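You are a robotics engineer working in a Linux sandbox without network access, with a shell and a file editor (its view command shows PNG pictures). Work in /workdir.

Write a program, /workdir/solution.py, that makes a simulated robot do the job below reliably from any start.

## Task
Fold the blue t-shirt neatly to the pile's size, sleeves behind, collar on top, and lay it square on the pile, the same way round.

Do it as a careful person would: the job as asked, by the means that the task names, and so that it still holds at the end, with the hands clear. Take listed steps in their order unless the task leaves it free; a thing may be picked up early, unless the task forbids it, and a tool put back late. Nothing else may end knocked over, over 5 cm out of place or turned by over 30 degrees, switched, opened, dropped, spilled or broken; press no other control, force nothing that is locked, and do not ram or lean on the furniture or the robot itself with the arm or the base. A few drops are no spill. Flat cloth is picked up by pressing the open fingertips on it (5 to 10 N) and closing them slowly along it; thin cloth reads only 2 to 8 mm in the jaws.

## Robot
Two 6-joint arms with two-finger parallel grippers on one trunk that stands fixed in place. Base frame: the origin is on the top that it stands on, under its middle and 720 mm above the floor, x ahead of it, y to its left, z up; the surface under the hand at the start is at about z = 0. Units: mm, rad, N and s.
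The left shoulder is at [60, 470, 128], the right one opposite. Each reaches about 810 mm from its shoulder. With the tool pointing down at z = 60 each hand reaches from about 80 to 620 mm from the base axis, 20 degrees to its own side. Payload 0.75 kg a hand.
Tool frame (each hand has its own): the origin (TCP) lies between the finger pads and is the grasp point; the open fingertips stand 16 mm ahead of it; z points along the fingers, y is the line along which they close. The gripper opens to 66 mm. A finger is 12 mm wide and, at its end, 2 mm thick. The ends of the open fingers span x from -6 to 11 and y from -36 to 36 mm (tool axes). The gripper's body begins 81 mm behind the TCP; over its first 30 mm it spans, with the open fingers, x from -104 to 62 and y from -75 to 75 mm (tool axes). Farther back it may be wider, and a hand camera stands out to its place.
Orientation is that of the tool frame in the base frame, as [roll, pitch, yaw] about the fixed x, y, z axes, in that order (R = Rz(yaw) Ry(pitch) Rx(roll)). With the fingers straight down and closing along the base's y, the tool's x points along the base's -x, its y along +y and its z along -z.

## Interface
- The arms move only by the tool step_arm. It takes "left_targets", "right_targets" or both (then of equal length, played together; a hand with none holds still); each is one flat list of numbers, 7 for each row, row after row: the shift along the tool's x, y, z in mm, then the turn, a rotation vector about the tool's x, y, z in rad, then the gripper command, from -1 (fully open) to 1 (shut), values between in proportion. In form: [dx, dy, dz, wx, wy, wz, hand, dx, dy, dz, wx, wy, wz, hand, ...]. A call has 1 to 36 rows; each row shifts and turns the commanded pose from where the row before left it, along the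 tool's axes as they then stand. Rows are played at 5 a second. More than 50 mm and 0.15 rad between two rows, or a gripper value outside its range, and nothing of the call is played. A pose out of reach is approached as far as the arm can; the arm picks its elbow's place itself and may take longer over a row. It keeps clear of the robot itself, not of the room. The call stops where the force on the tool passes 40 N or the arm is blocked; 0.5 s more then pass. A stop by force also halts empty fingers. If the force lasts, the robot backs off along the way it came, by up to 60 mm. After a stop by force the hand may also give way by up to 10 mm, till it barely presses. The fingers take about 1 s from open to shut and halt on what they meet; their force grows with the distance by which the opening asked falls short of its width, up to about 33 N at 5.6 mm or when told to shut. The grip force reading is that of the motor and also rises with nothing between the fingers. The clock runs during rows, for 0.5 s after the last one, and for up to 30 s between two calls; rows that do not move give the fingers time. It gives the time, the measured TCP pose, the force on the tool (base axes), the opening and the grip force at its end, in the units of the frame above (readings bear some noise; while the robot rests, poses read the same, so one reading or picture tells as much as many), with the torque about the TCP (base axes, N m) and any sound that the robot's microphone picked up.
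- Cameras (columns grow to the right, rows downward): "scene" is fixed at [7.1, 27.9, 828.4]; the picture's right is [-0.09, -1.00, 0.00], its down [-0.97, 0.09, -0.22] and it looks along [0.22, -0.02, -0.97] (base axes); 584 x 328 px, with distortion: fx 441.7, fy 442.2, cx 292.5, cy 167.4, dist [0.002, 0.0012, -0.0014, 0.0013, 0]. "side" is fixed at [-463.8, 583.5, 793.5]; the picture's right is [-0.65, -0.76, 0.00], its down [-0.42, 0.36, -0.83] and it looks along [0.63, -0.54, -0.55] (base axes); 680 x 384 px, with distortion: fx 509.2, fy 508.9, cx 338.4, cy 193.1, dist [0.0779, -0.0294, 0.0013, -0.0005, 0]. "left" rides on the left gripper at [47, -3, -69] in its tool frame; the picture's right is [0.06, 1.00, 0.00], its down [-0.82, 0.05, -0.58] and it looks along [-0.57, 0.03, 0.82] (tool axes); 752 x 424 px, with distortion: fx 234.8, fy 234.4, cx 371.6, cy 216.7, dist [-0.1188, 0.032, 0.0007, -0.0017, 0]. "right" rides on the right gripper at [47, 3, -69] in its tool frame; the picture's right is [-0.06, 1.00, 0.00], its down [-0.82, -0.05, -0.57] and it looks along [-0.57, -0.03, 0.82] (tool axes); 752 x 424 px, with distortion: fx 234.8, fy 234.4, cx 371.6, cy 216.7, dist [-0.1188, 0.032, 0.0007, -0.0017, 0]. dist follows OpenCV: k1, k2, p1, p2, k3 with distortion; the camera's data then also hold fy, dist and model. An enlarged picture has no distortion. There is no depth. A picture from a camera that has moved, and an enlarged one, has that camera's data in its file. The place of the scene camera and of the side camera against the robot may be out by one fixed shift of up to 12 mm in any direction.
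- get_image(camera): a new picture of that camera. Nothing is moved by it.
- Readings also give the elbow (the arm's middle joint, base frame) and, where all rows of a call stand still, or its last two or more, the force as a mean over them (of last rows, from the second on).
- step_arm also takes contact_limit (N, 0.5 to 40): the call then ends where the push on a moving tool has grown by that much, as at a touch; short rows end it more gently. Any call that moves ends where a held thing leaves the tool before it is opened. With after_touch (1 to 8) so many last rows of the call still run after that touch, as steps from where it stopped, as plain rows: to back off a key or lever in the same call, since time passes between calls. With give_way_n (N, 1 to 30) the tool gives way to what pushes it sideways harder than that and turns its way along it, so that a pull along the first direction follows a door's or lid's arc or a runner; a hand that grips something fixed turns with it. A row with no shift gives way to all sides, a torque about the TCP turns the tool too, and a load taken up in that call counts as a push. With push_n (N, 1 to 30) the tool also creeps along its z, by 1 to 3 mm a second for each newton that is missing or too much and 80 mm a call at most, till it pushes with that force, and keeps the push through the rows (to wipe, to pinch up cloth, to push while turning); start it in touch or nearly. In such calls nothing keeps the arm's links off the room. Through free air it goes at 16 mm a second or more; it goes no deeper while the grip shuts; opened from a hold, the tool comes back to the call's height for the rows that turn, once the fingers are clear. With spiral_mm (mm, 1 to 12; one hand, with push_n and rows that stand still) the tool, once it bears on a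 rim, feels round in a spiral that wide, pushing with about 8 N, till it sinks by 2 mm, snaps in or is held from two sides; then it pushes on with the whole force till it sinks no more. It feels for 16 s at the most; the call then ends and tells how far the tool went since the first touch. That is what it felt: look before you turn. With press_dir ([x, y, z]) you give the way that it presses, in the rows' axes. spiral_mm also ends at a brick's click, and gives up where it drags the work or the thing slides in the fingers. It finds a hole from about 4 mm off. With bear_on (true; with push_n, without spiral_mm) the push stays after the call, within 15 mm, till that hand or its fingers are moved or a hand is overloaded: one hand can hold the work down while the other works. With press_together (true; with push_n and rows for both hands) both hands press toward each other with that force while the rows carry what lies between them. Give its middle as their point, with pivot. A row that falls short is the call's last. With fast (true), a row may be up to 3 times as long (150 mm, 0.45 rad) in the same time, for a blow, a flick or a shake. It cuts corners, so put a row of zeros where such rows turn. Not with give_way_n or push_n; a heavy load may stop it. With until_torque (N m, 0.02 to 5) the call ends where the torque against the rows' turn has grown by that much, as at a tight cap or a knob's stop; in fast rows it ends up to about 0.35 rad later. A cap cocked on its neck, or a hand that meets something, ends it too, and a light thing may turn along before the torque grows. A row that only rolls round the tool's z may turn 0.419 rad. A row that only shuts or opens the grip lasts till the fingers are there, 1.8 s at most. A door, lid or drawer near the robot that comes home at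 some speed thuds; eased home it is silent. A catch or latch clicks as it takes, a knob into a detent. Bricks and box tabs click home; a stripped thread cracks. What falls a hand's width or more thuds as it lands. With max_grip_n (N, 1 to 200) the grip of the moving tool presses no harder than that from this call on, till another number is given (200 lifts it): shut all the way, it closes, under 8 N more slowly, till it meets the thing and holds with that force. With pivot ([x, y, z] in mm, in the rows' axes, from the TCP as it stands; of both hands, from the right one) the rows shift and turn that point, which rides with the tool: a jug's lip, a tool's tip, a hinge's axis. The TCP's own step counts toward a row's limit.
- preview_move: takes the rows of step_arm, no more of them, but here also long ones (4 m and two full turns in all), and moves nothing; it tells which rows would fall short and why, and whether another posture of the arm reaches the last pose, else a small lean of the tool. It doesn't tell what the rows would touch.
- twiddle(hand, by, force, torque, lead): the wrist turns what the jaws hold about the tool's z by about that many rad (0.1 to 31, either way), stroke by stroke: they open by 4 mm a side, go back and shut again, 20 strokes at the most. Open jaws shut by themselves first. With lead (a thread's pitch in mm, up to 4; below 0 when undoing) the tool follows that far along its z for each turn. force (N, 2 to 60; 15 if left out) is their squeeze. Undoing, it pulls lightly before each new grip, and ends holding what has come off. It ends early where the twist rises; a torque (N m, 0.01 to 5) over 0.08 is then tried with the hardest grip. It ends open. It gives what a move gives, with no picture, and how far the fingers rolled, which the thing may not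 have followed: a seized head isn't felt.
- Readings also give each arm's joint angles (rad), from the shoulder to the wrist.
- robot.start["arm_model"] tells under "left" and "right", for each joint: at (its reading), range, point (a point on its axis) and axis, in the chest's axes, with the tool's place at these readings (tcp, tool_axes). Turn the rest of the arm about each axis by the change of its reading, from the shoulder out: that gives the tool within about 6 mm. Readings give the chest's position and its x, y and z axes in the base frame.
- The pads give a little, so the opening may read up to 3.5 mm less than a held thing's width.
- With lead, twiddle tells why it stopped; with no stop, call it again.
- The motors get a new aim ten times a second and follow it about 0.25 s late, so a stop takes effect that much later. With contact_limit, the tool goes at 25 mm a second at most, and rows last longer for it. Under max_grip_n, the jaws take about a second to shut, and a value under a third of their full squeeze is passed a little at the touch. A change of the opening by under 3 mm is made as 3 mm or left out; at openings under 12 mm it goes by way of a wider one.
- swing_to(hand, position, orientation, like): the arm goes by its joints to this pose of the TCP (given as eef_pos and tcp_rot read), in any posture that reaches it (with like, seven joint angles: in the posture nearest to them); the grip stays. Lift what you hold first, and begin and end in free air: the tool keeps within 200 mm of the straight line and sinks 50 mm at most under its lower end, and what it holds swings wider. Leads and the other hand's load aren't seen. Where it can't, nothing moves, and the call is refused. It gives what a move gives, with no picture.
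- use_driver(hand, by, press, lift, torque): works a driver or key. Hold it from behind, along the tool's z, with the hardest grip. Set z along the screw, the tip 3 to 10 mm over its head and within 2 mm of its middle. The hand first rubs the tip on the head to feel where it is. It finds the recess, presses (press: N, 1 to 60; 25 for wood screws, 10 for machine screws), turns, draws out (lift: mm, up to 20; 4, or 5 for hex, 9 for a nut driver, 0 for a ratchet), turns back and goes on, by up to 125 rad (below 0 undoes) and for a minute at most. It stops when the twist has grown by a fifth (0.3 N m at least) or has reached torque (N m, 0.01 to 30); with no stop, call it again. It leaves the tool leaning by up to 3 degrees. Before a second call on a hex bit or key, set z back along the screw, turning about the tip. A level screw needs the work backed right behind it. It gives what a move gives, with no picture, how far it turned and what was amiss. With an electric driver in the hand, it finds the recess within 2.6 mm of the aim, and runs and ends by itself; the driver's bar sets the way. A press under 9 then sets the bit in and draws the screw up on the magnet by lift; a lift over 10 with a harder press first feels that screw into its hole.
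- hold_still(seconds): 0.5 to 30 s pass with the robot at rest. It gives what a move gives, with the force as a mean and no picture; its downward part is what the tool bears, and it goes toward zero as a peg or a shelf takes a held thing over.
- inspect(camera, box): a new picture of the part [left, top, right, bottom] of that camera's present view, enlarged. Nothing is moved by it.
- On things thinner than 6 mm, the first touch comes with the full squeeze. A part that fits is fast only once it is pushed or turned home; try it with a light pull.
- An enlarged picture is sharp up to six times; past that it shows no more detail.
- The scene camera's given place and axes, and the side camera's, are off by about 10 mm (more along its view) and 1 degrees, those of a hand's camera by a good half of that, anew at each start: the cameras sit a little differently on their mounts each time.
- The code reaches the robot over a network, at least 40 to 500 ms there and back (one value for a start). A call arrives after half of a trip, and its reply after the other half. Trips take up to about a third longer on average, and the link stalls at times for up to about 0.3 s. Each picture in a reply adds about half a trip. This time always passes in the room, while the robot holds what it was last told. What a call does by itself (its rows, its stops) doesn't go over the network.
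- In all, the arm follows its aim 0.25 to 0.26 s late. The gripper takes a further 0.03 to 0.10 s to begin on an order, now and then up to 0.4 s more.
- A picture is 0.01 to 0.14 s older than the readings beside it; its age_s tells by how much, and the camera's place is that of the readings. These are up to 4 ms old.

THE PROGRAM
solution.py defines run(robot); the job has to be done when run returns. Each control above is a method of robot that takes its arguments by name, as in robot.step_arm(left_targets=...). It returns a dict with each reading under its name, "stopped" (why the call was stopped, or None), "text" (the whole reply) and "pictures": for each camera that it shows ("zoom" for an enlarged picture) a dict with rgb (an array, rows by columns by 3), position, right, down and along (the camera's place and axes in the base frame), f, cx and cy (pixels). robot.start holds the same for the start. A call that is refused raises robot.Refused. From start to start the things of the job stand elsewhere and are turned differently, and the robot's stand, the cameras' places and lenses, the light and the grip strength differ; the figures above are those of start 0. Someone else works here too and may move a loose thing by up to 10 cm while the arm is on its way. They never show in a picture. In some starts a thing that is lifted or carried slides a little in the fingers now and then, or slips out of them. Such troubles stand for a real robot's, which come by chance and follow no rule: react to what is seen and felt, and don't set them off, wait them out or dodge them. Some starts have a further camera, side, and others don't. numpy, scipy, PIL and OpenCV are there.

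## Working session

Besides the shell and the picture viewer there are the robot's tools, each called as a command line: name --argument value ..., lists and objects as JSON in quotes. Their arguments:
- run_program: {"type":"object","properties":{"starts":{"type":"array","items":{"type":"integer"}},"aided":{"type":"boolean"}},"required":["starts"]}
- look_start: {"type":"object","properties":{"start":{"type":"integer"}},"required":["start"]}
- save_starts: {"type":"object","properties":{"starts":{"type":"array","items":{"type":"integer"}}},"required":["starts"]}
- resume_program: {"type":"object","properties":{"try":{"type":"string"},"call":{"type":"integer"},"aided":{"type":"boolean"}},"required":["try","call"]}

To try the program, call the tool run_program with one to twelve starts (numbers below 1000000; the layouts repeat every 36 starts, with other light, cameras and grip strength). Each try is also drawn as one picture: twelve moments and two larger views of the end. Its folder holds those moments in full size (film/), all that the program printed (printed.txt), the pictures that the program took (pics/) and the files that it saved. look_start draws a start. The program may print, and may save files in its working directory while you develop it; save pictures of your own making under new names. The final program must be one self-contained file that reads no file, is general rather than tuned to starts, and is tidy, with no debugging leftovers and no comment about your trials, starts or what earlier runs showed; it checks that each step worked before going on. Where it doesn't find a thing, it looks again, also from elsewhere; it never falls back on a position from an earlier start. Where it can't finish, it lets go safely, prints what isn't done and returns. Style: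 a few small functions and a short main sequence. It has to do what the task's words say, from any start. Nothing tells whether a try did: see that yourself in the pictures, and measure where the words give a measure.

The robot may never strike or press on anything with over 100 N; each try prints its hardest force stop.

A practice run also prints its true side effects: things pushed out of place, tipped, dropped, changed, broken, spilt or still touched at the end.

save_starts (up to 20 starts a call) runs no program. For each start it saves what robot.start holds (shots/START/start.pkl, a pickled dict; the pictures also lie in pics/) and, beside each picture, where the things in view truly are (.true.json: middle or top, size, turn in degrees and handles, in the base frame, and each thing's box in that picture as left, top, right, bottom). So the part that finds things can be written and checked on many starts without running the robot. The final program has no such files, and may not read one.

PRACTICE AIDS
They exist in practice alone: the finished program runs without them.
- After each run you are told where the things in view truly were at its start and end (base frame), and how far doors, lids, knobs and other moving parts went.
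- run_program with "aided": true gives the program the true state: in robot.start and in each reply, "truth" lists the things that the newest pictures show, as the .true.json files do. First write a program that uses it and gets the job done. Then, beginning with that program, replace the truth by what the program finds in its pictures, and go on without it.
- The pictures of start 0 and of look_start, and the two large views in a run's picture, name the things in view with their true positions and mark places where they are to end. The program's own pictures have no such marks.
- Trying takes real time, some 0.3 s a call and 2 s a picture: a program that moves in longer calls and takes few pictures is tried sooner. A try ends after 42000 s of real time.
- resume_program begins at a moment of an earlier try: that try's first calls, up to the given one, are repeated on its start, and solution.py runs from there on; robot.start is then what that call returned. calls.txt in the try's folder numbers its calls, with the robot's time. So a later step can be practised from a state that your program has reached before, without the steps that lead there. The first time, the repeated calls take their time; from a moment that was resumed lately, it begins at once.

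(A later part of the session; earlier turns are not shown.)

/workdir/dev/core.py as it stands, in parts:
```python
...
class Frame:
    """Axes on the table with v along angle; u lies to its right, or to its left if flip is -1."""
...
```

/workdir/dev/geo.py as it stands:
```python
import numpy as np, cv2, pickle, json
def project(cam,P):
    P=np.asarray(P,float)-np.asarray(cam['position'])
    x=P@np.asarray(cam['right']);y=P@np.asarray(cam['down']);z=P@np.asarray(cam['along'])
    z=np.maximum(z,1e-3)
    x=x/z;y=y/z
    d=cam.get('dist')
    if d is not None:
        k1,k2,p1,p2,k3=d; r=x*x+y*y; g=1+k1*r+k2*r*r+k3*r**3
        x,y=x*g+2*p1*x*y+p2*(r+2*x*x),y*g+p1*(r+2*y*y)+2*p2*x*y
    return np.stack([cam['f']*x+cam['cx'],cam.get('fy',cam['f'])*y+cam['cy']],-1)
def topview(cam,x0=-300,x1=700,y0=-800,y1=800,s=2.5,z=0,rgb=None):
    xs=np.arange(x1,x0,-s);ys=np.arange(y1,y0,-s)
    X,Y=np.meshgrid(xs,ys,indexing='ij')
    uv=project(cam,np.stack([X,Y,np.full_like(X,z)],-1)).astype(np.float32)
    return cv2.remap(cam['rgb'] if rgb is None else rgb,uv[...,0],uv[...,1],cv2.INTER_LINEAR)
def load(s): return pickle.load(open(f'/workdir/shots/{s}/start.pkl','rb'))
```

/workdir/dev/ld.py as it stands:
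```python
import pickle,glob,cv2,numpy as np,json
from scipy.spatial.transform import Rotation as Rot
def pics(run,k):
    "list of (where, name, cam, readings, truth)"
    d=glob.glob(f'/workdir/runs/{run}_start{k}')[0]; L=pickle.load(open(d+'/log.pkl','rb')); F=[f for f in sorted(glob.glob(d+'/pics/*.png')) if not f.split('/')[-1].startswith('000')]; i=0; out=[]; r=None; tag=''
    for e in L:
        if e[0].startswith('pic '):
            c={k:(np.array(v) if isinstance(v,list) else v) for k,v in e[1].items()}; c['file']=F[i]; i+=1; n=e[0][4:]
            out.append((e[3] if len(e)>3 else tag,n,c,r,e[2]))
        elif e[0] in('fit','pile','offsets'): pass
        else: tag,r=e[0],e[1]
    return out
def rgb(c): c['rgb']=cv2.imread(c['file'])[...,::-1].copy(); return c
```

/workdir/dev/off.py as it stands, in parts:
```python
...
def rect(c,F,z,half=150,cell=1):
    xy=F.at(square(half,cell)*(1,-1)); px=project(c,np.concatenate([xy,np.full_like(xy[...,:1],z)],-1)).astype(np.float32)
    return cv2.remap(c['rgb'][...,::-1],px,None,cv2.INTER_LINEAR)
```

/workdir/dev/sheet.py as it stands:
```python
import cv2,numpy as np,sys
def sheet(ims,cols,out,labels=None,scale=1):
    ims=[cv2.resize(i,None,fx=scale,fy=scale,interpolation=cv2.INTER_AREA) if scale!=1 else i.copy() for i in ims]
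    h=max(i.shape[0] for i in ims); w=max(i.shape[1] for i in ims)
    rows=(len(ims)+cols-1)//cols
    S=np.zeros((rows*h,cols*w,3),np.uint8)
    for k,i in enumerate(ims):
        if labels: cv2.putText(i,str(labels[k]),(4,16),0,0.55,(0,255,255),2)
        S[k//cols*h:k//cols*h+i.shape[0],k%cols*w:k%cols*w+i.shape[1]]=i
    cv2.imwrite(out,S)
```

```bash
cd /workdir/dev; cat stv.py; cat shv.py; cat shv2.py; cat spy.py; cat mk.py; ls /workdir; ls /workdir/runs 2>/dev/null | tail -30
```

```text
from off import *
# stv.py run stage [starts]: rectified scene views after a stage
run,stage=sys.argv[1:3]; ims=[];lab=[]
for d in sorted(glob.glob(f'/workdir/runs/{run}_*'),key=lambda d:int(d.split('start')[-1])):
    k=d.split('start')[-1]
    if len(sys.argv)>3 and k not in sys.argv[3].split(','): continue
    P=[p for p in pics(run,k) if p[1]=='scene' and '_tell' in p[0] and 'fold_sides' not in p[0]]; p=P[int(stage)]; t=[t for t in p[4] if 'blue' in t['name']][0]
    hem=np.mean(t['own_corners'][:2],0)[:2]; neck=np.array(t['neck'][:2]); F=Frame(t['centre'][:2],heading(neck-hem))
    im=rect(rgb(p[2]),F,8,270 if stage<'2' else 240,1.35 if stage<'2' else .8); ims.append(im if stage<'2' else im[:,150:-150]); lab.append(k)
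sheet(ims,4 if stage<'2' else 6,'/workdir/view/a.png',lab,1 if stage<'2' else .88)
from off import *
# the three shoulder views with the fitted outline and the true neck
def shoulder(run,k):
    d=f'/workdir/runs/{run}_start{k}'; L=pickle.load(open(d+'/log.pkl','rb')); P=pics(run,k); S=Still(); S.offsets=[e[1] for e in L if e[0]=='offsets'][0]
    iF=[i for i,p in enumerate(P) if 'fold_sides' in p[0]][0]; idx=[i for i in range(iF) if 'home_in' in P[i][0] and P[i][1]=='right'][-3:]
    for p in P[:idx[0]]:
        if p[1]=='right': S.cam=rgb(p[2]); S.readings=p[3]; S.mounts['right']+=mount_error(S.cam,S.read_pose('right'),S.opening('right'))
    V=[S.view(P[i],blue,6) for i in idx]
    jF=[i for i,e in enumerate(L) if e[0].startswith('fold_sides')][0]; F=[Frame(*e[1:4]) for e in L[:jF] if e[0]=='fit'][-3:]
    t=[x for x in P[idx[-1]][4] if 'blue' in x['name']][-1]
    return V,F,np.array(t['neck'])
if __name__=='__main__':
    I=[]
    for a in sys.argv[1:]:
        V,F,n=shoulder(*a.split(':')); G=Frame(F[-1].at((50,30)),F[-1].angle,F[-1].flip)
        for v,f in list(zip(V,F))[::2]:
            im=rect(v.camera,G,6,130,.65).copy(); px=lambda xy:np.int32((G.inside(xy)*(1,-1)+130)/.65)
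            cv2.polylines(im,[px(f.at(SHIRT))],True,(0,0,255),1); cv2.circle(im,tuple(px(n[:2]).tolist()),3,(0,255,0),-1); cv2.circle(im,tuple(px(f.at(SHOULDER.point)).tolist()),3,(0,0,255),-1)
            im=im[::-1].copy(); cv2.putText(im,a,(3,16),0,.6,(0,255,255),2); I.append(im)
    h=len(I)//4+(len(I)%4>0); I+=[I[0]*0]*(4*h-len(I)); cv2.imwrite('../view/a.png',np.vstack([np.hstack(I[4*i:4*i+4]) for i in range(h)]))
from shv import *
I=[]
for a in sys.argv[1:]:
    V,F,n=shoulder(*a.split(':')); G=Frame(F[0].at((50,30)),F[0].angle,F[0].flip); row=[]
    for v,f in zip(V,F):
        e=v(G.at(square(130,.65)*(1,-1))); im=rect(v.camera,G,6,130,.65).astype(float); im[...,1]+=40*e; im=np.uint8(np.clip(im,0,255)); px=lambda xy:np.int32((G.inside(xy)*(1,-1)+130)/.65)
        cv2.polylines(im,[px(f.at(SHIRT))],True,(0,0,255),1); row.append(im[::-1][:300])
    raw=cv2.resize(V[1].picture['rgb'][...,::-1],(532,300)); I.append(np.hstack(row+[raw]))
cv2.imwrite('../view/a.png',np.vstack(I))


# ======================= dev only =======================
import sys as _sys, time as _time, pickle as _pickle, traceback as _tb
np.set_printoptions(suppress=True,precision=1,linewidth=200)
_LOG=open('log.txt','w'); _REC=[]; _G={}
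def print(*a):
    _LOG.write(' '.join(map(str,a))+'\n'); _LOG.flush()
_BODY=np.array([[x,y,z] for x in np.linspace(-104,62,6) for y in np.linspace(-75,75,5) for z in(-81,-111)]+[[x,y,z] for x in(47,85) for y in(-22,22) for z in(-55,-100)]+[[x,y,z] for x in(-30,30) for y in(-30,30) for z in(-160,-200,-230)]+[[0,y,z] for y in(-36,36) for z in(-40,16)])
_W={}
def _where():
    f=_sys._getframe(2); n=[]
    while f and f.f_code.co_name not in('run','_run'):
        if f.f_code.co_name not in('move','carry','picture','__init__','<dictcomp>','<listcomp>','_w','<lambda>','fold_shirt','carry_exactly'): n.append(f.f_code.co_name)
        f=f.f_back
    return '.'.join(n[::-1])
def _warn(tag,poses):
    P={h:p+R.apply(_BODY) for h,(p,R) in poses.items()}; d={'hands':np.linalg.norm(P['left'][:,None]-P['right'],axis=2).min()-30}
    for h,Q in P.items():
        x=np.interp(Q[:,2],[100,420],[0,-100]); d['pole'+h[0]]=(np.hypot(Q[:,0]-x,Q[:,1])-np.where(Q[:,2]<105,48,22)).min()-20
        d['window'+h[0]]=570-Q[:,0].max(); d['base'+h[0]]=np.linalg.norm((Q-ARM_ROOT[h])[:,:2],axis=1).min()-70
    for k,v in d.items():
        if v<_W.get((tag,k),0): _W[tag,k]=v
class Spy:
    def __init__(s,robot): s.r=robot; s.start=robot.start; s.Refused=robot.Refused; s.truth=robot.start.get('truth'); s.n=0; s.dry=type(robot).__name__=='Fake'
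    def step_arm(s,**a):
        tag=_where(); t0=_time.time(); A=_G['arms']; r=s.r.step_arm(**a); s.n+=1
        print('%d %s wall %.0f clock %s %s'%(s.n,tag,_time.time()-t0,r.get('clock'),r['stopped'] or ''))
        for h in HANDS:
            if h+'_targets' in a:
                R=Rotation.from_euler('xyz',r[h+'_tcp_rot']); M=R.as_matrix()
                print('    %s cmd %s off %s rot %s tilt %.0f cross %.0f F %s w %.1f gf %.0f'%(h[0],A.sent[h][0].round(),r[h+'_eef_pos']-A.sent[h][0],np.degrees((R*A.sent[h][1].inv()).as_rotvec()),np.degrees(np.arccos(np.clip(-M[2,2],-1,1))),np.degrees(np.arcsin(M[2,1])),r[h+'_force'],r[h+'_gripper_width'],r[h+'_grip_force']))
        x=[e for e in r['text'].split('chest axes')[1].split('\n')[1:] if e.strip()]+[e for e in r['text'].split('clock')[0].split('\n') if e.strip() and not s.dry]
        if x and x!=_G.get('x'): print('    TEXT',' '.join(x)[:400])
        _G['x']=x; _REC.append((tag,{k:v for k,v in r.items() if k not in('text','pictures')},dict(A.goal)))
        return r
    def get_image(s,camera):
        r=s.r.get_image(camera=camera); s.n+=1
        if r.get('truth'): s.truth=r['truth']
        _REC.append(('pic '+camera,{k:v for k,v in r['pictures'][camera].items() if k!='rgb'},r.get('truth'),_where())); return r
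    def __getattr__(s,k): return getattr(s.r,k)
def _shirt():
    T=[t for t in _G['spy'].truth or [] if 'blue' in t['name']]; return T[0] if T else None
def _pile():
    if _G['spy'].dry and 'pile' not in _G: _G['pile']=Frame((75,215),np.radians(151))
    T=sorted([t for t in _G['spy'].truth or [] if 'folded' in t['name']],key=lambda t:-t['centre'][2])
    if T and T[0]['centre'][2]>25: _G['pile']=Frame(T[0]['centre'][:2],np.radians(T[0]['yaw']+90))
    return _G.get('pile')
def _tell(tag,F=None,cams=('scene',)):
    for c in cams:
        if c!='side' or c in _G['spy'].start['pictures']: _G['spy'].get_image(camera=c)
    t=_shirt()
    if t: print('  TRUTH',tag,[[*(F.inside(p[:2]) if F else np.array(p[:2])).round().astype(int).tolist(),int(p[2])] for p in(*t['own_corners'],t['neck'])],'top',t['top_z'],'corners',[(F.inside(p[:2]) if F else np.array(p[:2])).round().astype(int).tolist() for p in t['corners']])
def _hook(name,after=None,before=None,cls=None):
    f=getattr(cls,name) if cls else globals()[name]
    def _w(*a,**k):
        if before: before(*a,**k)
        r=f(*a,**k); q=after(r,*a,**k) if after else None
        return r if q is None else q
    setattr(cls,name,_w) if cls else globals().__setitem__(name,_w)
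def _fit(r,view,outline,frame,spot,*a):
    if _G.get('quiet'): _G['quiet'].append(r[1]); return (frame,1) if _G['spy'].dry else None
    print('    FIT %.2f moved'%r[1],frame.inside(r[0].at(spot))-spot,'turn %.0f'%np.degrees(r[0].angle-frame.angle)); _REC.append(('fit',r[0].origin,r[0].angle,r[0].flip,r[1])); _G['frame']=r[0]
    if outline is PILE and _pile(): print('      vs truth',_pile().inside(r[0].at(spot))-spot,'%.0f'%np.degrees(wrap(r[0].angle-_pile().angle)))
    if _G['spy'].dry and a[1]<150: return frame,1
def _reconciled(r,arms,views,pile):
    q=np.array(_G.pop('quiet')[1:]).reshape(5,-1); print('  VOTE %.3f %.3f'%(q[0].mean(),q[1].mean()),'scores',(q[-1]*100).astype(int)); print('  MOUNT',[(len(m),np.median(m,0)) for m in arms.mounts.values() if m])
    if _G['spy'].dry: arms.offsets={h:np.zeros(8) for h in HANDS}
    print('  OFFSETS',*[np.degrees(o) for o in arms.offsets.values()]); _REC.append(('offsets',dict(arms.offsets))); return _pilecheck('near',r)
def _pilecheck(tag,F):
    P=_pile()
    if P: print('  PILE',tag,P.inside(F.origin),'turn %.1f'%np.degrees(wrap(F.angle-P.angle)))
    _REC.append(('pile',F.origin,F.angle))
    if _G['spy'].dry: return P
_plan=Arms.plan
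def _plan2(s,leg,hands,step):
    tag=_where().replace('._plan2','')
    for row in _plan(s,leg,hands,step): _warn(tag,row[1]); yield row
Arms.plan=_plan2
_hook('__init__',lambda r,s,robot:_G.__setitem__('arms',s),cls=Arms)
_hook('fit',_fit)
_hook('pile_guesses',lambda r,a:[_pilecheck('guess',g) or g for g in r])
_hook('reconcile',_reconciled,lambda *a:_G.__setitem__('quiet',[0]))
_hook('find_end',lambda r,a,h,tip,out:print('    END moved',Frame(tip,heading(out)).inside(r)) or (tip if _G['spy'].dry or _G.get('ghost') else None))
_hook('middle_across',lambda r,a,h,p,*k:print('    WIDTH',r[1]) or ((p,180,r[2]) if _G['spy'].dry or _G.get('ghost') else None))
_hook('free_place',lambda r,*a:print('  STRIP at',r.origin))
_run=run
def run(robot):
    _G['spy']=s=Spy(robot); t0=_time.time(); _pile()
    try: _setup(s); _run(s); _finish(s)
    except Exception: print('CRASH',_tb.format_exc())
    print('WARN',' '.join('%s/%s:%d'%(*k,v) for k,v in _W.items() if v<-10)); print('total wall %.0f'%(_time.time()-t0)); _pickle.dump(_REC,open('log.pkl','wb'))
def _finish(s): pass
"mk.py 'starts:dict' ... -> dev solution with per-start variants"
import sys,pickle,numpy as np
V={}
for a in sys.argv[1:]:
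    ks,d=a.split(':',1)
    for k in ks.split(','):
        s=pickle.load(open(f'/workdir/shots/{k}/start.pkl','rb')); V.setdefault(round(float(np.sum(s['left_eef_pos'])+np.sum(s['right_eef_pos'])),1),{}).update(eval('dict(%s)'%d))
open('/workdir/solution.py','w').write(''.join(open(f).read() for f in('core.py','spy.py','real.py'))+'_VAR=%r\n'%V)
dev
pics
runs
shots
solution.py
start0
view
040_start315
040_start316
040_start317
040_start318
040_start319
040_start321
041_start329
041_start330
041_start331
041_start335
041_start342
041_start344
041_start346
041_start351
041_start352
041_start353
041_start354
041_start356
042_start361
042_start365
042_start369
042_start370
042_start372
042_start377
042_start378
042_start380
042_start386
042_start387
042_start390
042_start393
```

```bash
cd /workdir/dev; PYTHONPATH=. python3 stv.py 042 1
```

```text
Traceback (most recent call last):
  File "/workdir/dev/stv.py", line 1, in <module>
    from off import *
  File "/workdir/dev/off.py", line 3, in <module>
    exec(open('/workdir/dev/core.py').read())
    ~~~~^^^^^^^^^^^^^^^^^^^^^^^^^^^^^^^^^^^^^
  File "<string>", line 10, in <module>
ModuleNotFoundError: No module named 'cv2'
```

View /workdir/view/a.png

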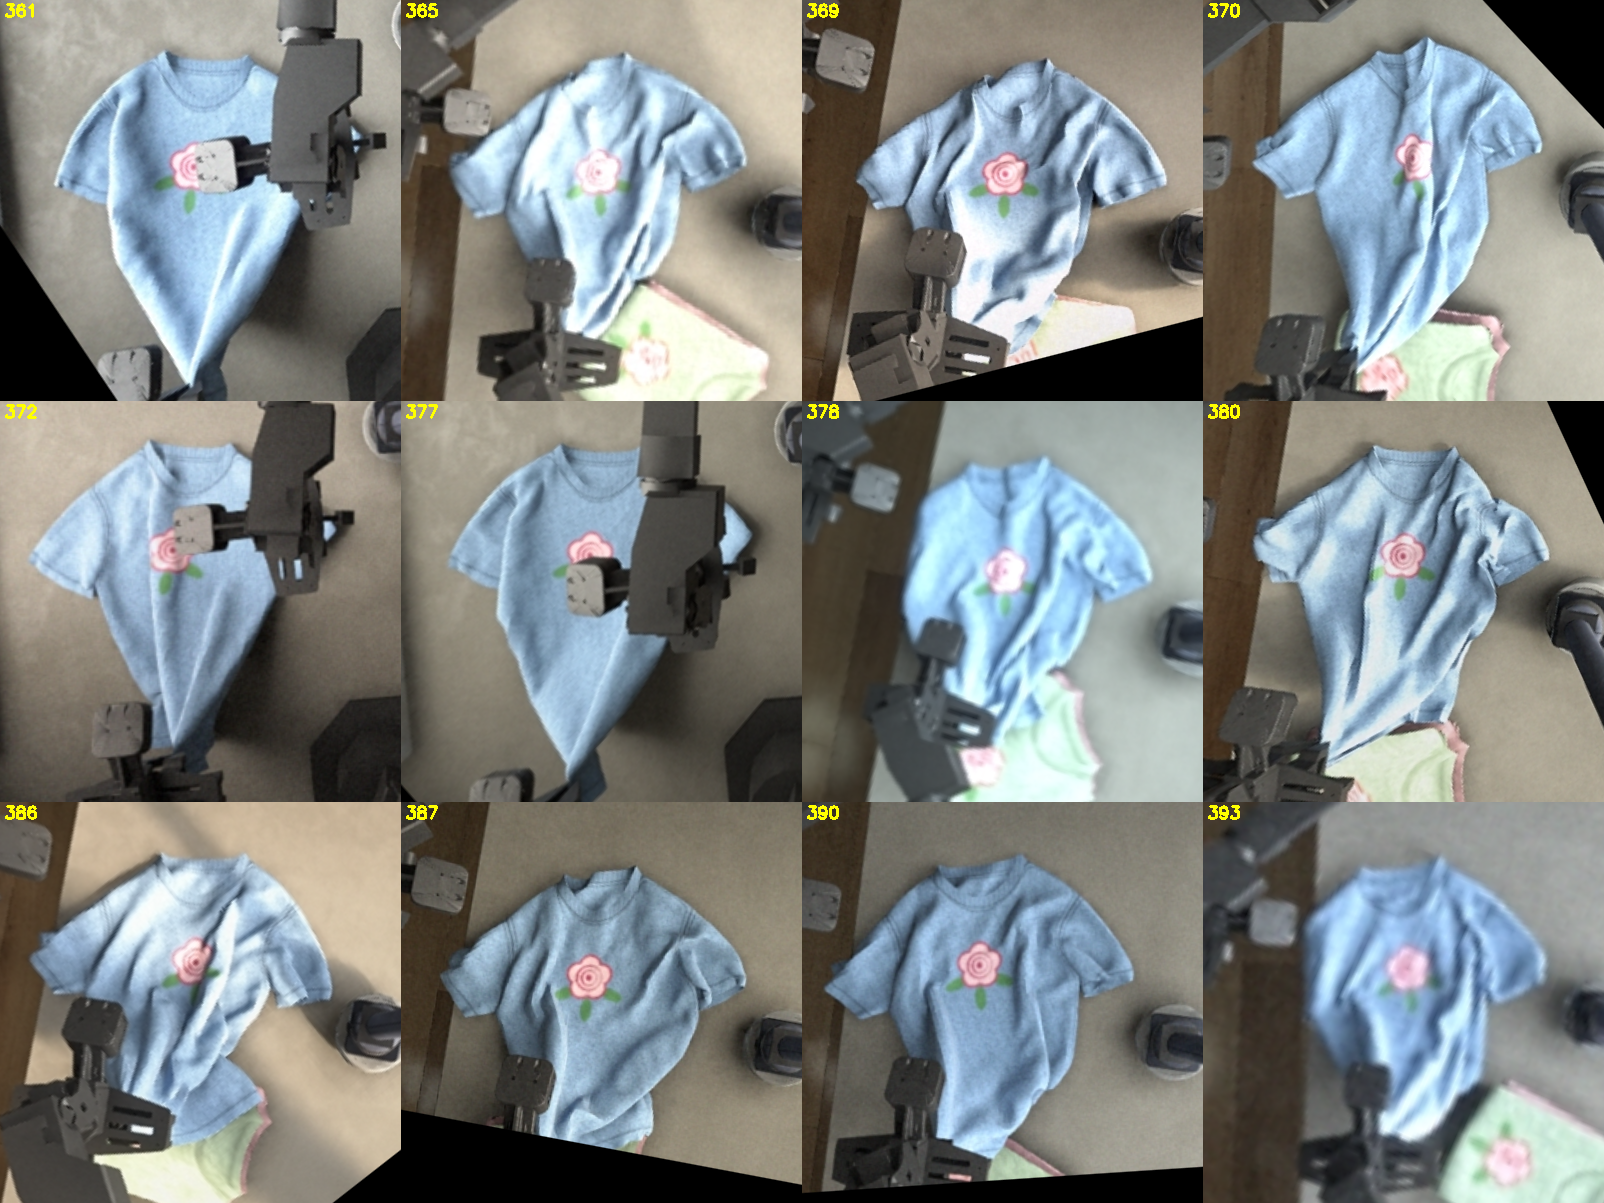

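```bash
cd /workdir/runs; for k in 361 372 365 369 387; do echo == $k; grep -A2 -E "^[0-9]+ (lay_collar)" 042_start$k/log.txt | grep -v "^--" | cut -c1-200; grep "TRUTH" 042_start$k/log.txt | head -3; done; cat ../dev/real.py; cat ../dev/rs.py
```

```text
== 361
65 lay_collar wall 96 clock 108.2 
    l cmd [453. 195. 487.] off [-1.8 -0.5 -8. ] rot [-0.   1.2  0.1] tilt 47 cross 34 F [-11.2, 6.4, -12.9] w 4.8 gf 18
    r cmd [ 443. -112.  412.] off [-1.1 -3.6  1.1] rot [-0.2  0.5 -0.2] tilt 38 cross 29 F [-6.8, -5.1, -5.3] w 3.6 gf 22
66 lay_collar wall 59 clock 112.8 
    l cmd [307. 357. 152.] off [-1.7 -2.8  3.3] rot [-0.2  0.9  0.1] tilt 3 cross 1 F [9.8, -4.3, 1.5] w 4.8 gf 17
    r cmd [117. 113.  72.] off [ 0.1 -0.1 -4.4] rot [-0.4 -0.5  0.2] tilt 4 cross 2 F [-2.8, -25.5, -3.6] w 3.6 gf 22
67 lay_collar.let_go.open_jaws wall 11 clock 113.6 
    r cmd [117. 113.  72.] off [0.4 1.1 2.9] rot [-0.2 -0.5  0.1] tilt 4 cross 2 F [-3.8, -27.7, -4.3] w 3.6 gf 22
68 lay_collar.let_go.open_jaws wall 11 clock 114.9 
    r cmd [117. 113.  73.] off [0.3 1.1 1. ] rot [-0.3 -0.4 -0.2] tilt 4 cross 2 F [-3.9, -28.0, -4.1] w 29.7 gf 0
69 lay_collar.let_go wall 11 clock 116.2 
    r cmd [118. 112. 148.] off [ -0.2  -0.7 -11.5] rot [-1.4 -0.2 -0.1] tilt 9 cross 8 F [3.8, 32.2, 4.6] w 29.7 gf 0
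  TRUTH collar [[-7, 400, 3], [91, 386, 119], [193, 90, 9], [-178, 187, 1], [-6, 17, 2]] top 167.0 corners [[211, 92], [-61, 8], [-184, 199], [91, 386]]
  TRUTH spread [[-140, 382, 2], [148, 429, 2], [236, 186, 125], [-158, 163, 11], [80, 151, 2]] top 154.0 corners [[146, 432], [250, 183], [-184, 145], [-151, 382]]
  TRUTH collar [[-7, 400, 3], [91, 386, 119], [193, 90, 9], [-178, 187, 1], [-6, 17, 2]] top 167.0 corners [[211, 92], [-61, 8], [-184, 199], [91, 386]]
  TRUTH lay [[111, 435, 112], [147, 436, 320], [144, 97, 202], [90, 103, 26], [119, 10, 269]] top 371.0 corners [[151, 434], [116, -1], [113, -3], [102, 435]]
== 372
63 lay_collar wall 133 clock 102.3 
    l cmd [450. 207. 477.] off [-1.6  4.6 -6.3] rot [-0.4  1.2  0.2] tilt 43 cross 32 F [-10.8, 7.0, -14.3] w 3.4 gf 29
    r cmd [ 446. -116.  411.] off [-2.4 -1.4 -1.4] rot [0.2 0.2 0.2] tilt 38 cross 28 F [-13.0, -11.3, -16.7] w 3.7 gf 27
64 lay_collar wall 66 clock 106.8 
    l cmd [298. 369. 151.] off [-0.6 -0.7  1.6] rot [-0.5  0.7  0.1] tilt 2 cross -2 F [8.2, -3.9, 2.5] w 3.4 gf 29
    r cmd [121. 111.  71.] off [-3.5  1.  -1. ] rot [-0.1 -0.4  0.5] tilt 2 cross 2 F [-2.7, -26.5, -3.4] w 3.7 gf 27
65 lay_collar.let_go.open_jaws wall 11 clock 107.7 
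    r cmd [121. 111.  71.] off [-2.1  1.3 -0.5] rot [-0.  -0.4  0.3] tilt 2 cross 2 F [-1.7, -9.9, -1.6] w 3.7 gf 27
66 lay_collar.let_go.open_jaws wall 15 clock 109.0 
    r cmd [121. 111.  70.] off [-1.5  0.9  1.7] rot [-0.2 -0.4  0.2] tilt 2 cross 1 F [-2.6, -24.7, -3.4] w 29.4 gf 0
67 lay_collar.let_go wall 14 clock 110.3 
    r cmd [123. 110. 147.] off [  1.4  -0.9 -11.2] rot [-1.4 -0.2 -0.3] tilt 7 cross 7 F [4.3, 32.4, 5.0] w 29.4 gf 0
  TRUTH collar [[11, 413, 2], [101, 388, 103], [207, 84, 9], [-186, 172, 2], [4, 3, 2]] top 162.0 corners [[216, 85], [-52, 0], [-191, 185], [87, 395]]
  TRUTH spread [[-133, 376, 2], [162, 435, 2], [240, 185, 131], [-151, 175, 13], [87, 157, 2]] top 160.0 corners [[162, 435], [253, 183], [-176, 163], [-143, 376]]
  TRUTH collar [[11, 413, 2], [101, 388, 103], [207, 84, 9], [-186, 172, 2], [4, 3, 2]] top 162.0 corners [[216, 85], [-52, 0], [-191, 185], [87, 395]]
  TRUTH lay [[135, 431, 113], [150, 436, 302], [143, 92, 207], [111, 103, 30], [122, 7, 271]] top 367.0 corners [[157, 434], [125, 3], [113, -7], [123, 434]]
== 365
63 lay_collar wall 123 clock 103.5 
    l cmd [122.  -2. 478.] off [ -7.7   9.6 -11.5] rot [-0.9 -1.8 -0.4] tilt 47 cross 6 F [-0.5, 6.0, -11.1] w 4.0 gf 33
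    r cmd [ 123. -319.  404.] off [0.  2.1 3.1] rot [ 0.7 -0.7  0.2] tilt 11 cross -10 F [2.9, 8.1, 8.5] w 3.0 gf 34
64 lay_collar wall 65 clock 108.1 
    l cmd [267. 164. 154.] off [-1.8  3.7 -2.1] rot [-0.7 -0.8  0.3] tilt 2 cross 2 F [8.3, -12.5, 0.9] w 4.0 gf 33
    r cmd [466. -79.  67.] off [-11.3   9.5  -1.5] rot [-0.1  0.7  1. ] tilt 0 cross -0 F [-17.4, -14.9, -3.7] w 3.0 gf 33
65 lay_collar.let_go.open_jaws wall 20 clock 109.0 
    r cmd [466. -79.  67.] off [-10.2  10.2  -1.7] rot [-0.1  0.7  1. ] tilt 0 cross -0 F [-9.4, -6.4, -2.0] w 3.0 gf 33
66 lay_collar.let_go.open_jaws wall 22 clock 110.3 
    r cmd [466. -79.  64.] off [-2.5  2.7  1.2] rot [-0.2  0.5  0.3] tilt 1 cross 0 F [9.9, 8.7, 4.5] w 30.0 gf 0
67 lay_collar.let_go wall 20 clock 111.7 
    r cmd [466. -79. 146.] off [ -3.8  -1.  -14.5] rot [-1.2  1.3  0.4] tilt 2 cross -1 F [3.3, 4.0, -4.8] w 30.0 gf 0
  TRUTH collar [[113, 375, 102], [77, 323, 24], [-166, 175, 3], [212, 79, 12], [4, -3, 11]] top 162.0 corners [[230, 86], [113, 375], [-163, 186], [-42, -4]]
  TRUTH spread [[136, 425, 2], [-140, 417, 2], [-231, 284, 43], [179, 226, 160], [-30, 204, 41]] top 176.0 corners [[147, 429], [-150, 420], [-224, 264], [206, 222]]
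  TRUTH collar [[113, 375, 102], [77, 323, 24], [-166, 175, 3], [212, 79, 12], [4, -3, 11]] top 162.0 corners [[230, 86], [113, 375], [-163, 186], [-42, -4]]
  TRUTH lay [[161, 429, 313], [121, 398, 121], [110, 75, 61], [171, 106, 194], [121, -4, 313]] top 367.0 corners [[166, 426], [128, 435], [104, -13], [132, 2]]
== 369
63 lay_collar wall 118 clock 115.3 
    l cmd [114. -11. 483.] off [-1.4  1.5 -6.1] rot [ 0.2 -0.6 -0.6] tilt 48 cross 7 F [-0.4, 10.4, -14.8] w 3.5 gf 33
    r cmd [ 120. -320.  405.] off [2.2 1.1 3.2] rot [ 0.4 -0.  -0.2] tilt 11 cross -11 F [2.7, 6.3, 8.4] w 3.5 gf 26
64 lay_collar wall 62 clock 120.0 
    l cmd [265. 153. 152.] off [ 1.7 -0.4 -0.3] rot [ 0.5  0.7 -0.4] tilt 3 cross 1 F [8.8, -13.2, 0.3] w 3.5 gf 33
    r cmd [468. -82.  70.] off [-10.4   6.8  -1.6] rot [0.  0.8 0.4] tilt 3 cross -2 F [-16.7, -12.8, -1.9] w 3.5 gf 25
65 lay_collar.let_go.open_jaws wall 15 clock 121.1 
    r cmd [468. -82.  70.] off [-9.7  7.4  0.6] rot [0.1 0.8 0.4] tilt 3 cross -2 F [-16.2, -13.9, -1.7] w 3.5 gf 25
66 lay_collar.let_go.open_jaws wall 41 clock 124.3 
    r cmd [468. -82.  69.] off [-17.   14.2   0.7] rot [0.  0.8 1.5] tilt 3 cross -2 F [-12.6, -10.3, -3.2] w 30.4 gf 0
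67 lay_collar.let_go wall 18 clock 125.9 
    r cmd [467. -82. 148.] off [ 13.4 -14.8 -15.3] rot [-1.2  1.2 -1.4] tilt 3 cross -3 F [2.2, 1.6, -5.2] w 30.4 gf 0
  TRUTH collar [[126, 371, 113], [13, 311, 43], [-178, 173, 4], [205, 112, 9], [0, -8, 6]] top 161.0 corners [[232, 93], [126, 371], [-175, 184], [-47, -8]]
  TRUTH spread [[127, 404, 3], [-169, 432, 4], [-237, 269, 32], [178, 228, 161], [-32, 208, 42]] top 177.0 corners [[-169, 432], [-236, 261], [205, 225], [139, 405]]
  TRUTH collar [[126, 371, 113], [13, 311, 43], [-178, 173, 4], [205, 112, 9], [0, -8, 6]] top 161.0 corners [[232, 93], [126, 371], [-175, 184], [-47, -8]]
  TRUTH lay [[166, 414, 308], [145, 413, 117], [106, 114, 3], [162, 81, 239], [130, 2, 231]] top 357.0 corners [[173, 411], [130, 425], [118, -6], [144, -8]]
== 387
63 lay_collar wall 97 clock 111.9 
    l cmd [121.  -2. 479.] off [-1.7  9.  -5.5] rot [-1.2 -1.3 -0.4] tilt 47 cross 7 F [0.1, -4.7, 3.6] w 3.1 gf 32
    r cmd [ 118. -322.  404.] off [2.  2.9 4.8] rot [ 0.4 -0.4 -0.5] tilt 10 cross -10 F [2.8, 7.2, 8.4] w 2.8 gf 34
64 lay_collar wall 69 clock 116.5 
    l cmd [267. 164. 154.] off [ 2.6  0.6 -3.5] rot [-0.6 -0.3  0.2] tilt 3 cross 3 F [8.5, -13.2, 1.1] w 3.1 gf 33
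    r cmd [464. -83.  69.] off [-8.7  5.9 -0.9] rot [-0.1  0.5  0.4] tilt 3 cross -1 F [-17.1, -14.4, -2.8] w 2.8 gf 33
65 lay_collar.let_go.open_jaws wall 15 clock 117.6 
    r cmd [464. -83.  69.] off [-7.8  6.7  1. ] rot [0.  0.4 0.4] tilt 3 cross -1 F [-18.5, -14.5, -2.2] w 2.8 gf 33
66 lay_collar.let_go.open_jaws wall 41 clock 120.2 
    r cmd [464. -83.  68.] off [-12.7  11.8   1.5] rot [0.1 0.6 1. ] tilt 3 cross -1 F [-0.8, 0.0, -1.2] w 29.7 gf 0
67 lay_collar.let_go wall 28 clock 121.7 
    r cmd [464. -83. 147.] off [ 10.8 -12.8 -20.2] rot [-1.8  1.1 -1.4] tilt 2 cross -1 F [2.3, 1.2, -5.6] w 29.7 gf 0
  TRUTH collar [[123, 371, 112], [5, 342, 21], [-170, 177, 3], [222, 85, 4], [3, 0, 13]] top 158.0 corners [[238, 99], [123, 371], [-167, 185], [-49, 2]]
  TRUTH spread [[149, 447, 2], [-121, 413, 43], [-220, 290, 43], [185, 221, 148], [-2, 207, 6]] top 171.0 corners [[154, 449], [-220, 300], [-210, 268], [208, 223]]
  TRUTH collar [[123, 371, 112], [5, 342, 21], [-170, 177, 3], [222, 85, 4], [3, 0, 13]] top 158.0 corners [[238, 99], [123, 371], [-167, 185], [-49, 2]]
  TRUTH lay [[142, 426, 307], [137, 400, 109], [99, 88, 39], [150, 99, 200], [112, -4, 275]] top 360.0 corners [[152, 426], [119, 437], [117, -16], [125, -15]]
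def _setup(s):
    def stage(tag,F=lambda r,*a:r): return lambda r,*a:_tell(tag,F(r,*a))
    _hook('spread',stage('spread')); _hook('lay_collar',stage('collar'))
    _hook('fold_sides',lambda r,a,f:_tell('strip',_G.pop('strip')),lambda a,f:_G.__setitem__('strip',f))
    _hook('carry',lambda r,*a,**k:_tell('lay',_G['strip'],('scene','side')) if 'strip' in _G and LAYPICS else None,cls=Arms)
    _hook('measure_strip',lambda r,a,f:_tell('fold',r[0],()))
    _hook('take_strip',lambda r,*a:print('HOLDS',r))
    _hook('landing_errors',lambda r,*a:print('errors',r))
    v=_VAR.get(round(float(np.sum(s.start['left_eef_pos'])+np.sum(s.start['right_eef_pos'])),1),{}); globals().update(v); print('VARIANT',v)
def _finish(s):
    a=_G['arms']; P=_pile(); print('FINISH'); _tell('end',P,('scene','side'))
    n,f=near_and_far(P); look_at_pile(a,n,P,340,0,0,0); _tell('end',P,()); a.park([n]); look_at_pile(a,f,P,260,.9,0,0); a.park([f])
LAYPICS=True
"rs.py RUN START 'body' [core] -> solution.py that restores offsets/pile and runs body(arms,pile,way)"
import sys,pickle,re,numpy as np
run,k,body=sys.argv[1:4]; d=f'/workdir/runs/{run}_start{k}'; L=pickle.load(open(d+'/log.pkl','rb')); T=open(d+'/log.txt').read()
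O=[e[1] for e in L if e[0]=='offsets'][-1]; P=[e[1:] for e in L if e[0]=='pile'][-1]
M=[[float(x) for x in m.split(',')] for m in re.findall(r'array\(\[(.*?)\]\)',re.findall(r'MOUNT (.*)',T)[-1])]
s=open(sys.argv[4] if len(sys.argv)>4 else 'core.py').read()+open('spy.py').read()+open('real.py').read()+'_VAR={}\n'
s+='''
def fold_shirt(arms):
    arms.offsets={h:np.array(o) for h,o in %r.items()}; arms.mounts={h:[np.array(m)]*5 for h,m in zip(HANDS,%r)}
    for h in HANDS: arms.take_measured(h,arms.opening(h))
    pile=Frame(%r,%r); way=-np.sign(pile.v[0]); _G['pile']=pile; _REC.append(('offsets',dict(arms.offsets))); _REC.append(('pile',pile.origin,pile.angle))
    body(arms,pile,way)
'''%({h:o.tolist() for h,o in O.items()},M,P[0].tolist(),float(P[1]))
open('/workdir/solution.py','w').write(s+open(body).read())
```

```bash
cd /workdir/dev; cat off.py; cat > cv1.py <<'E'
from off import *
# collar-stage views of B (or A) starts of several runs
want=int(sys.argv[1]); ims=[];lab=[]
B={4,5,9,10,11,18,20,26,27,28,29,30,31,32,33}
for run in sys.argv[2:]:
  for d in sorted(glob.glob(f'/workdir/runs/{run}_*'),key=lambda d:int(d.split('start')[-1])):
    k=d.split('start')[-1]
    if (int(k)%36 in B)!=(want>0): continue
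    P=[p for p in pics(run,k) if p[1]=='scene' and '_tell' in p[0] and 'fold_sides' not in p[0]]
    if len(P)<2: continue
    p=P[1]; F=Frame((290,-130) if want>0 else (270,70),-np.pi/2)
    im=rect(rgb(p[2]),F,8,250,1.9); ims.append(im); lab.append(k)
sheet(ims,6,'/workdir/view/a.png',lab,1)
E
python3 cv1.py 1 034 035 036 039 040 041
```

```text
"offline helpers: a stand-in for Arms that serves saved pictures"
import json,pickle,glob,time,sys
exec(open('/workdir/dev/core.py').read())
from ld import pics,rgb
from geo import load
from sheet import sheet
np.set_printoptions(suppress=True,precision=1,linewidth=200)
class Still(Arms):
    "serves saved pictures: s.view(p,colour,z)"
    def __init__(s): s.robot=s; s.offsets={h:np.zeros(8) for h in HANDS}; s.mounts={h:[] for h in HANDS}
    def get_image(s,camera): return {'pictures':{camera:s.cam}}
    def view(s,p,colour,z): s.cam=rgb(p[2]); s.readings=p[3]; return View(s,p[1],colour,z)
def things(k): return json.load(open(f'/workdir/shots/{k}/pics/000_scene.true.json'))['things']
def true_heap(k):
    t=[t for t in things(k) if 'blue' in t['name']][0]; A,B=np.array(t['own_corners'][2:])[:,:2]; return Frame(A,heading(B-A)+np.pi/2)
def true_pile(k):
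    T=sorted([t for t in things(k%36) if 'folded' in t['name']],key=lambda t:-t['centre'][2])
    if T and T[0]['centre'][2]>25: return Frame(T[0]['centre'][:2],np.radians(T[0]['yaw']+90))
def pile_of(P):
    for p in P:
        T=sorted([t for t in p[4] or [] if 'folded' in t['name']],key=lambda t:-t['centre'][2])
        if T and T[0]['centre'][2]>25: return Frame(T[0]['centre'][:2],np.radians(T[0]['yaw']+90))
def rect(c,F,z,half=150,cell=1):
    xy=F.at(square(half,cell)*(1,-1)); px=project(c,np.concatenate([xy,np.full_like(xy[...,:1],z)],-1)).astype(np.float32)
    return cv2.remap(c['rgb'][...,::-1],px,None,cv2.INTER_LINEAR)
```

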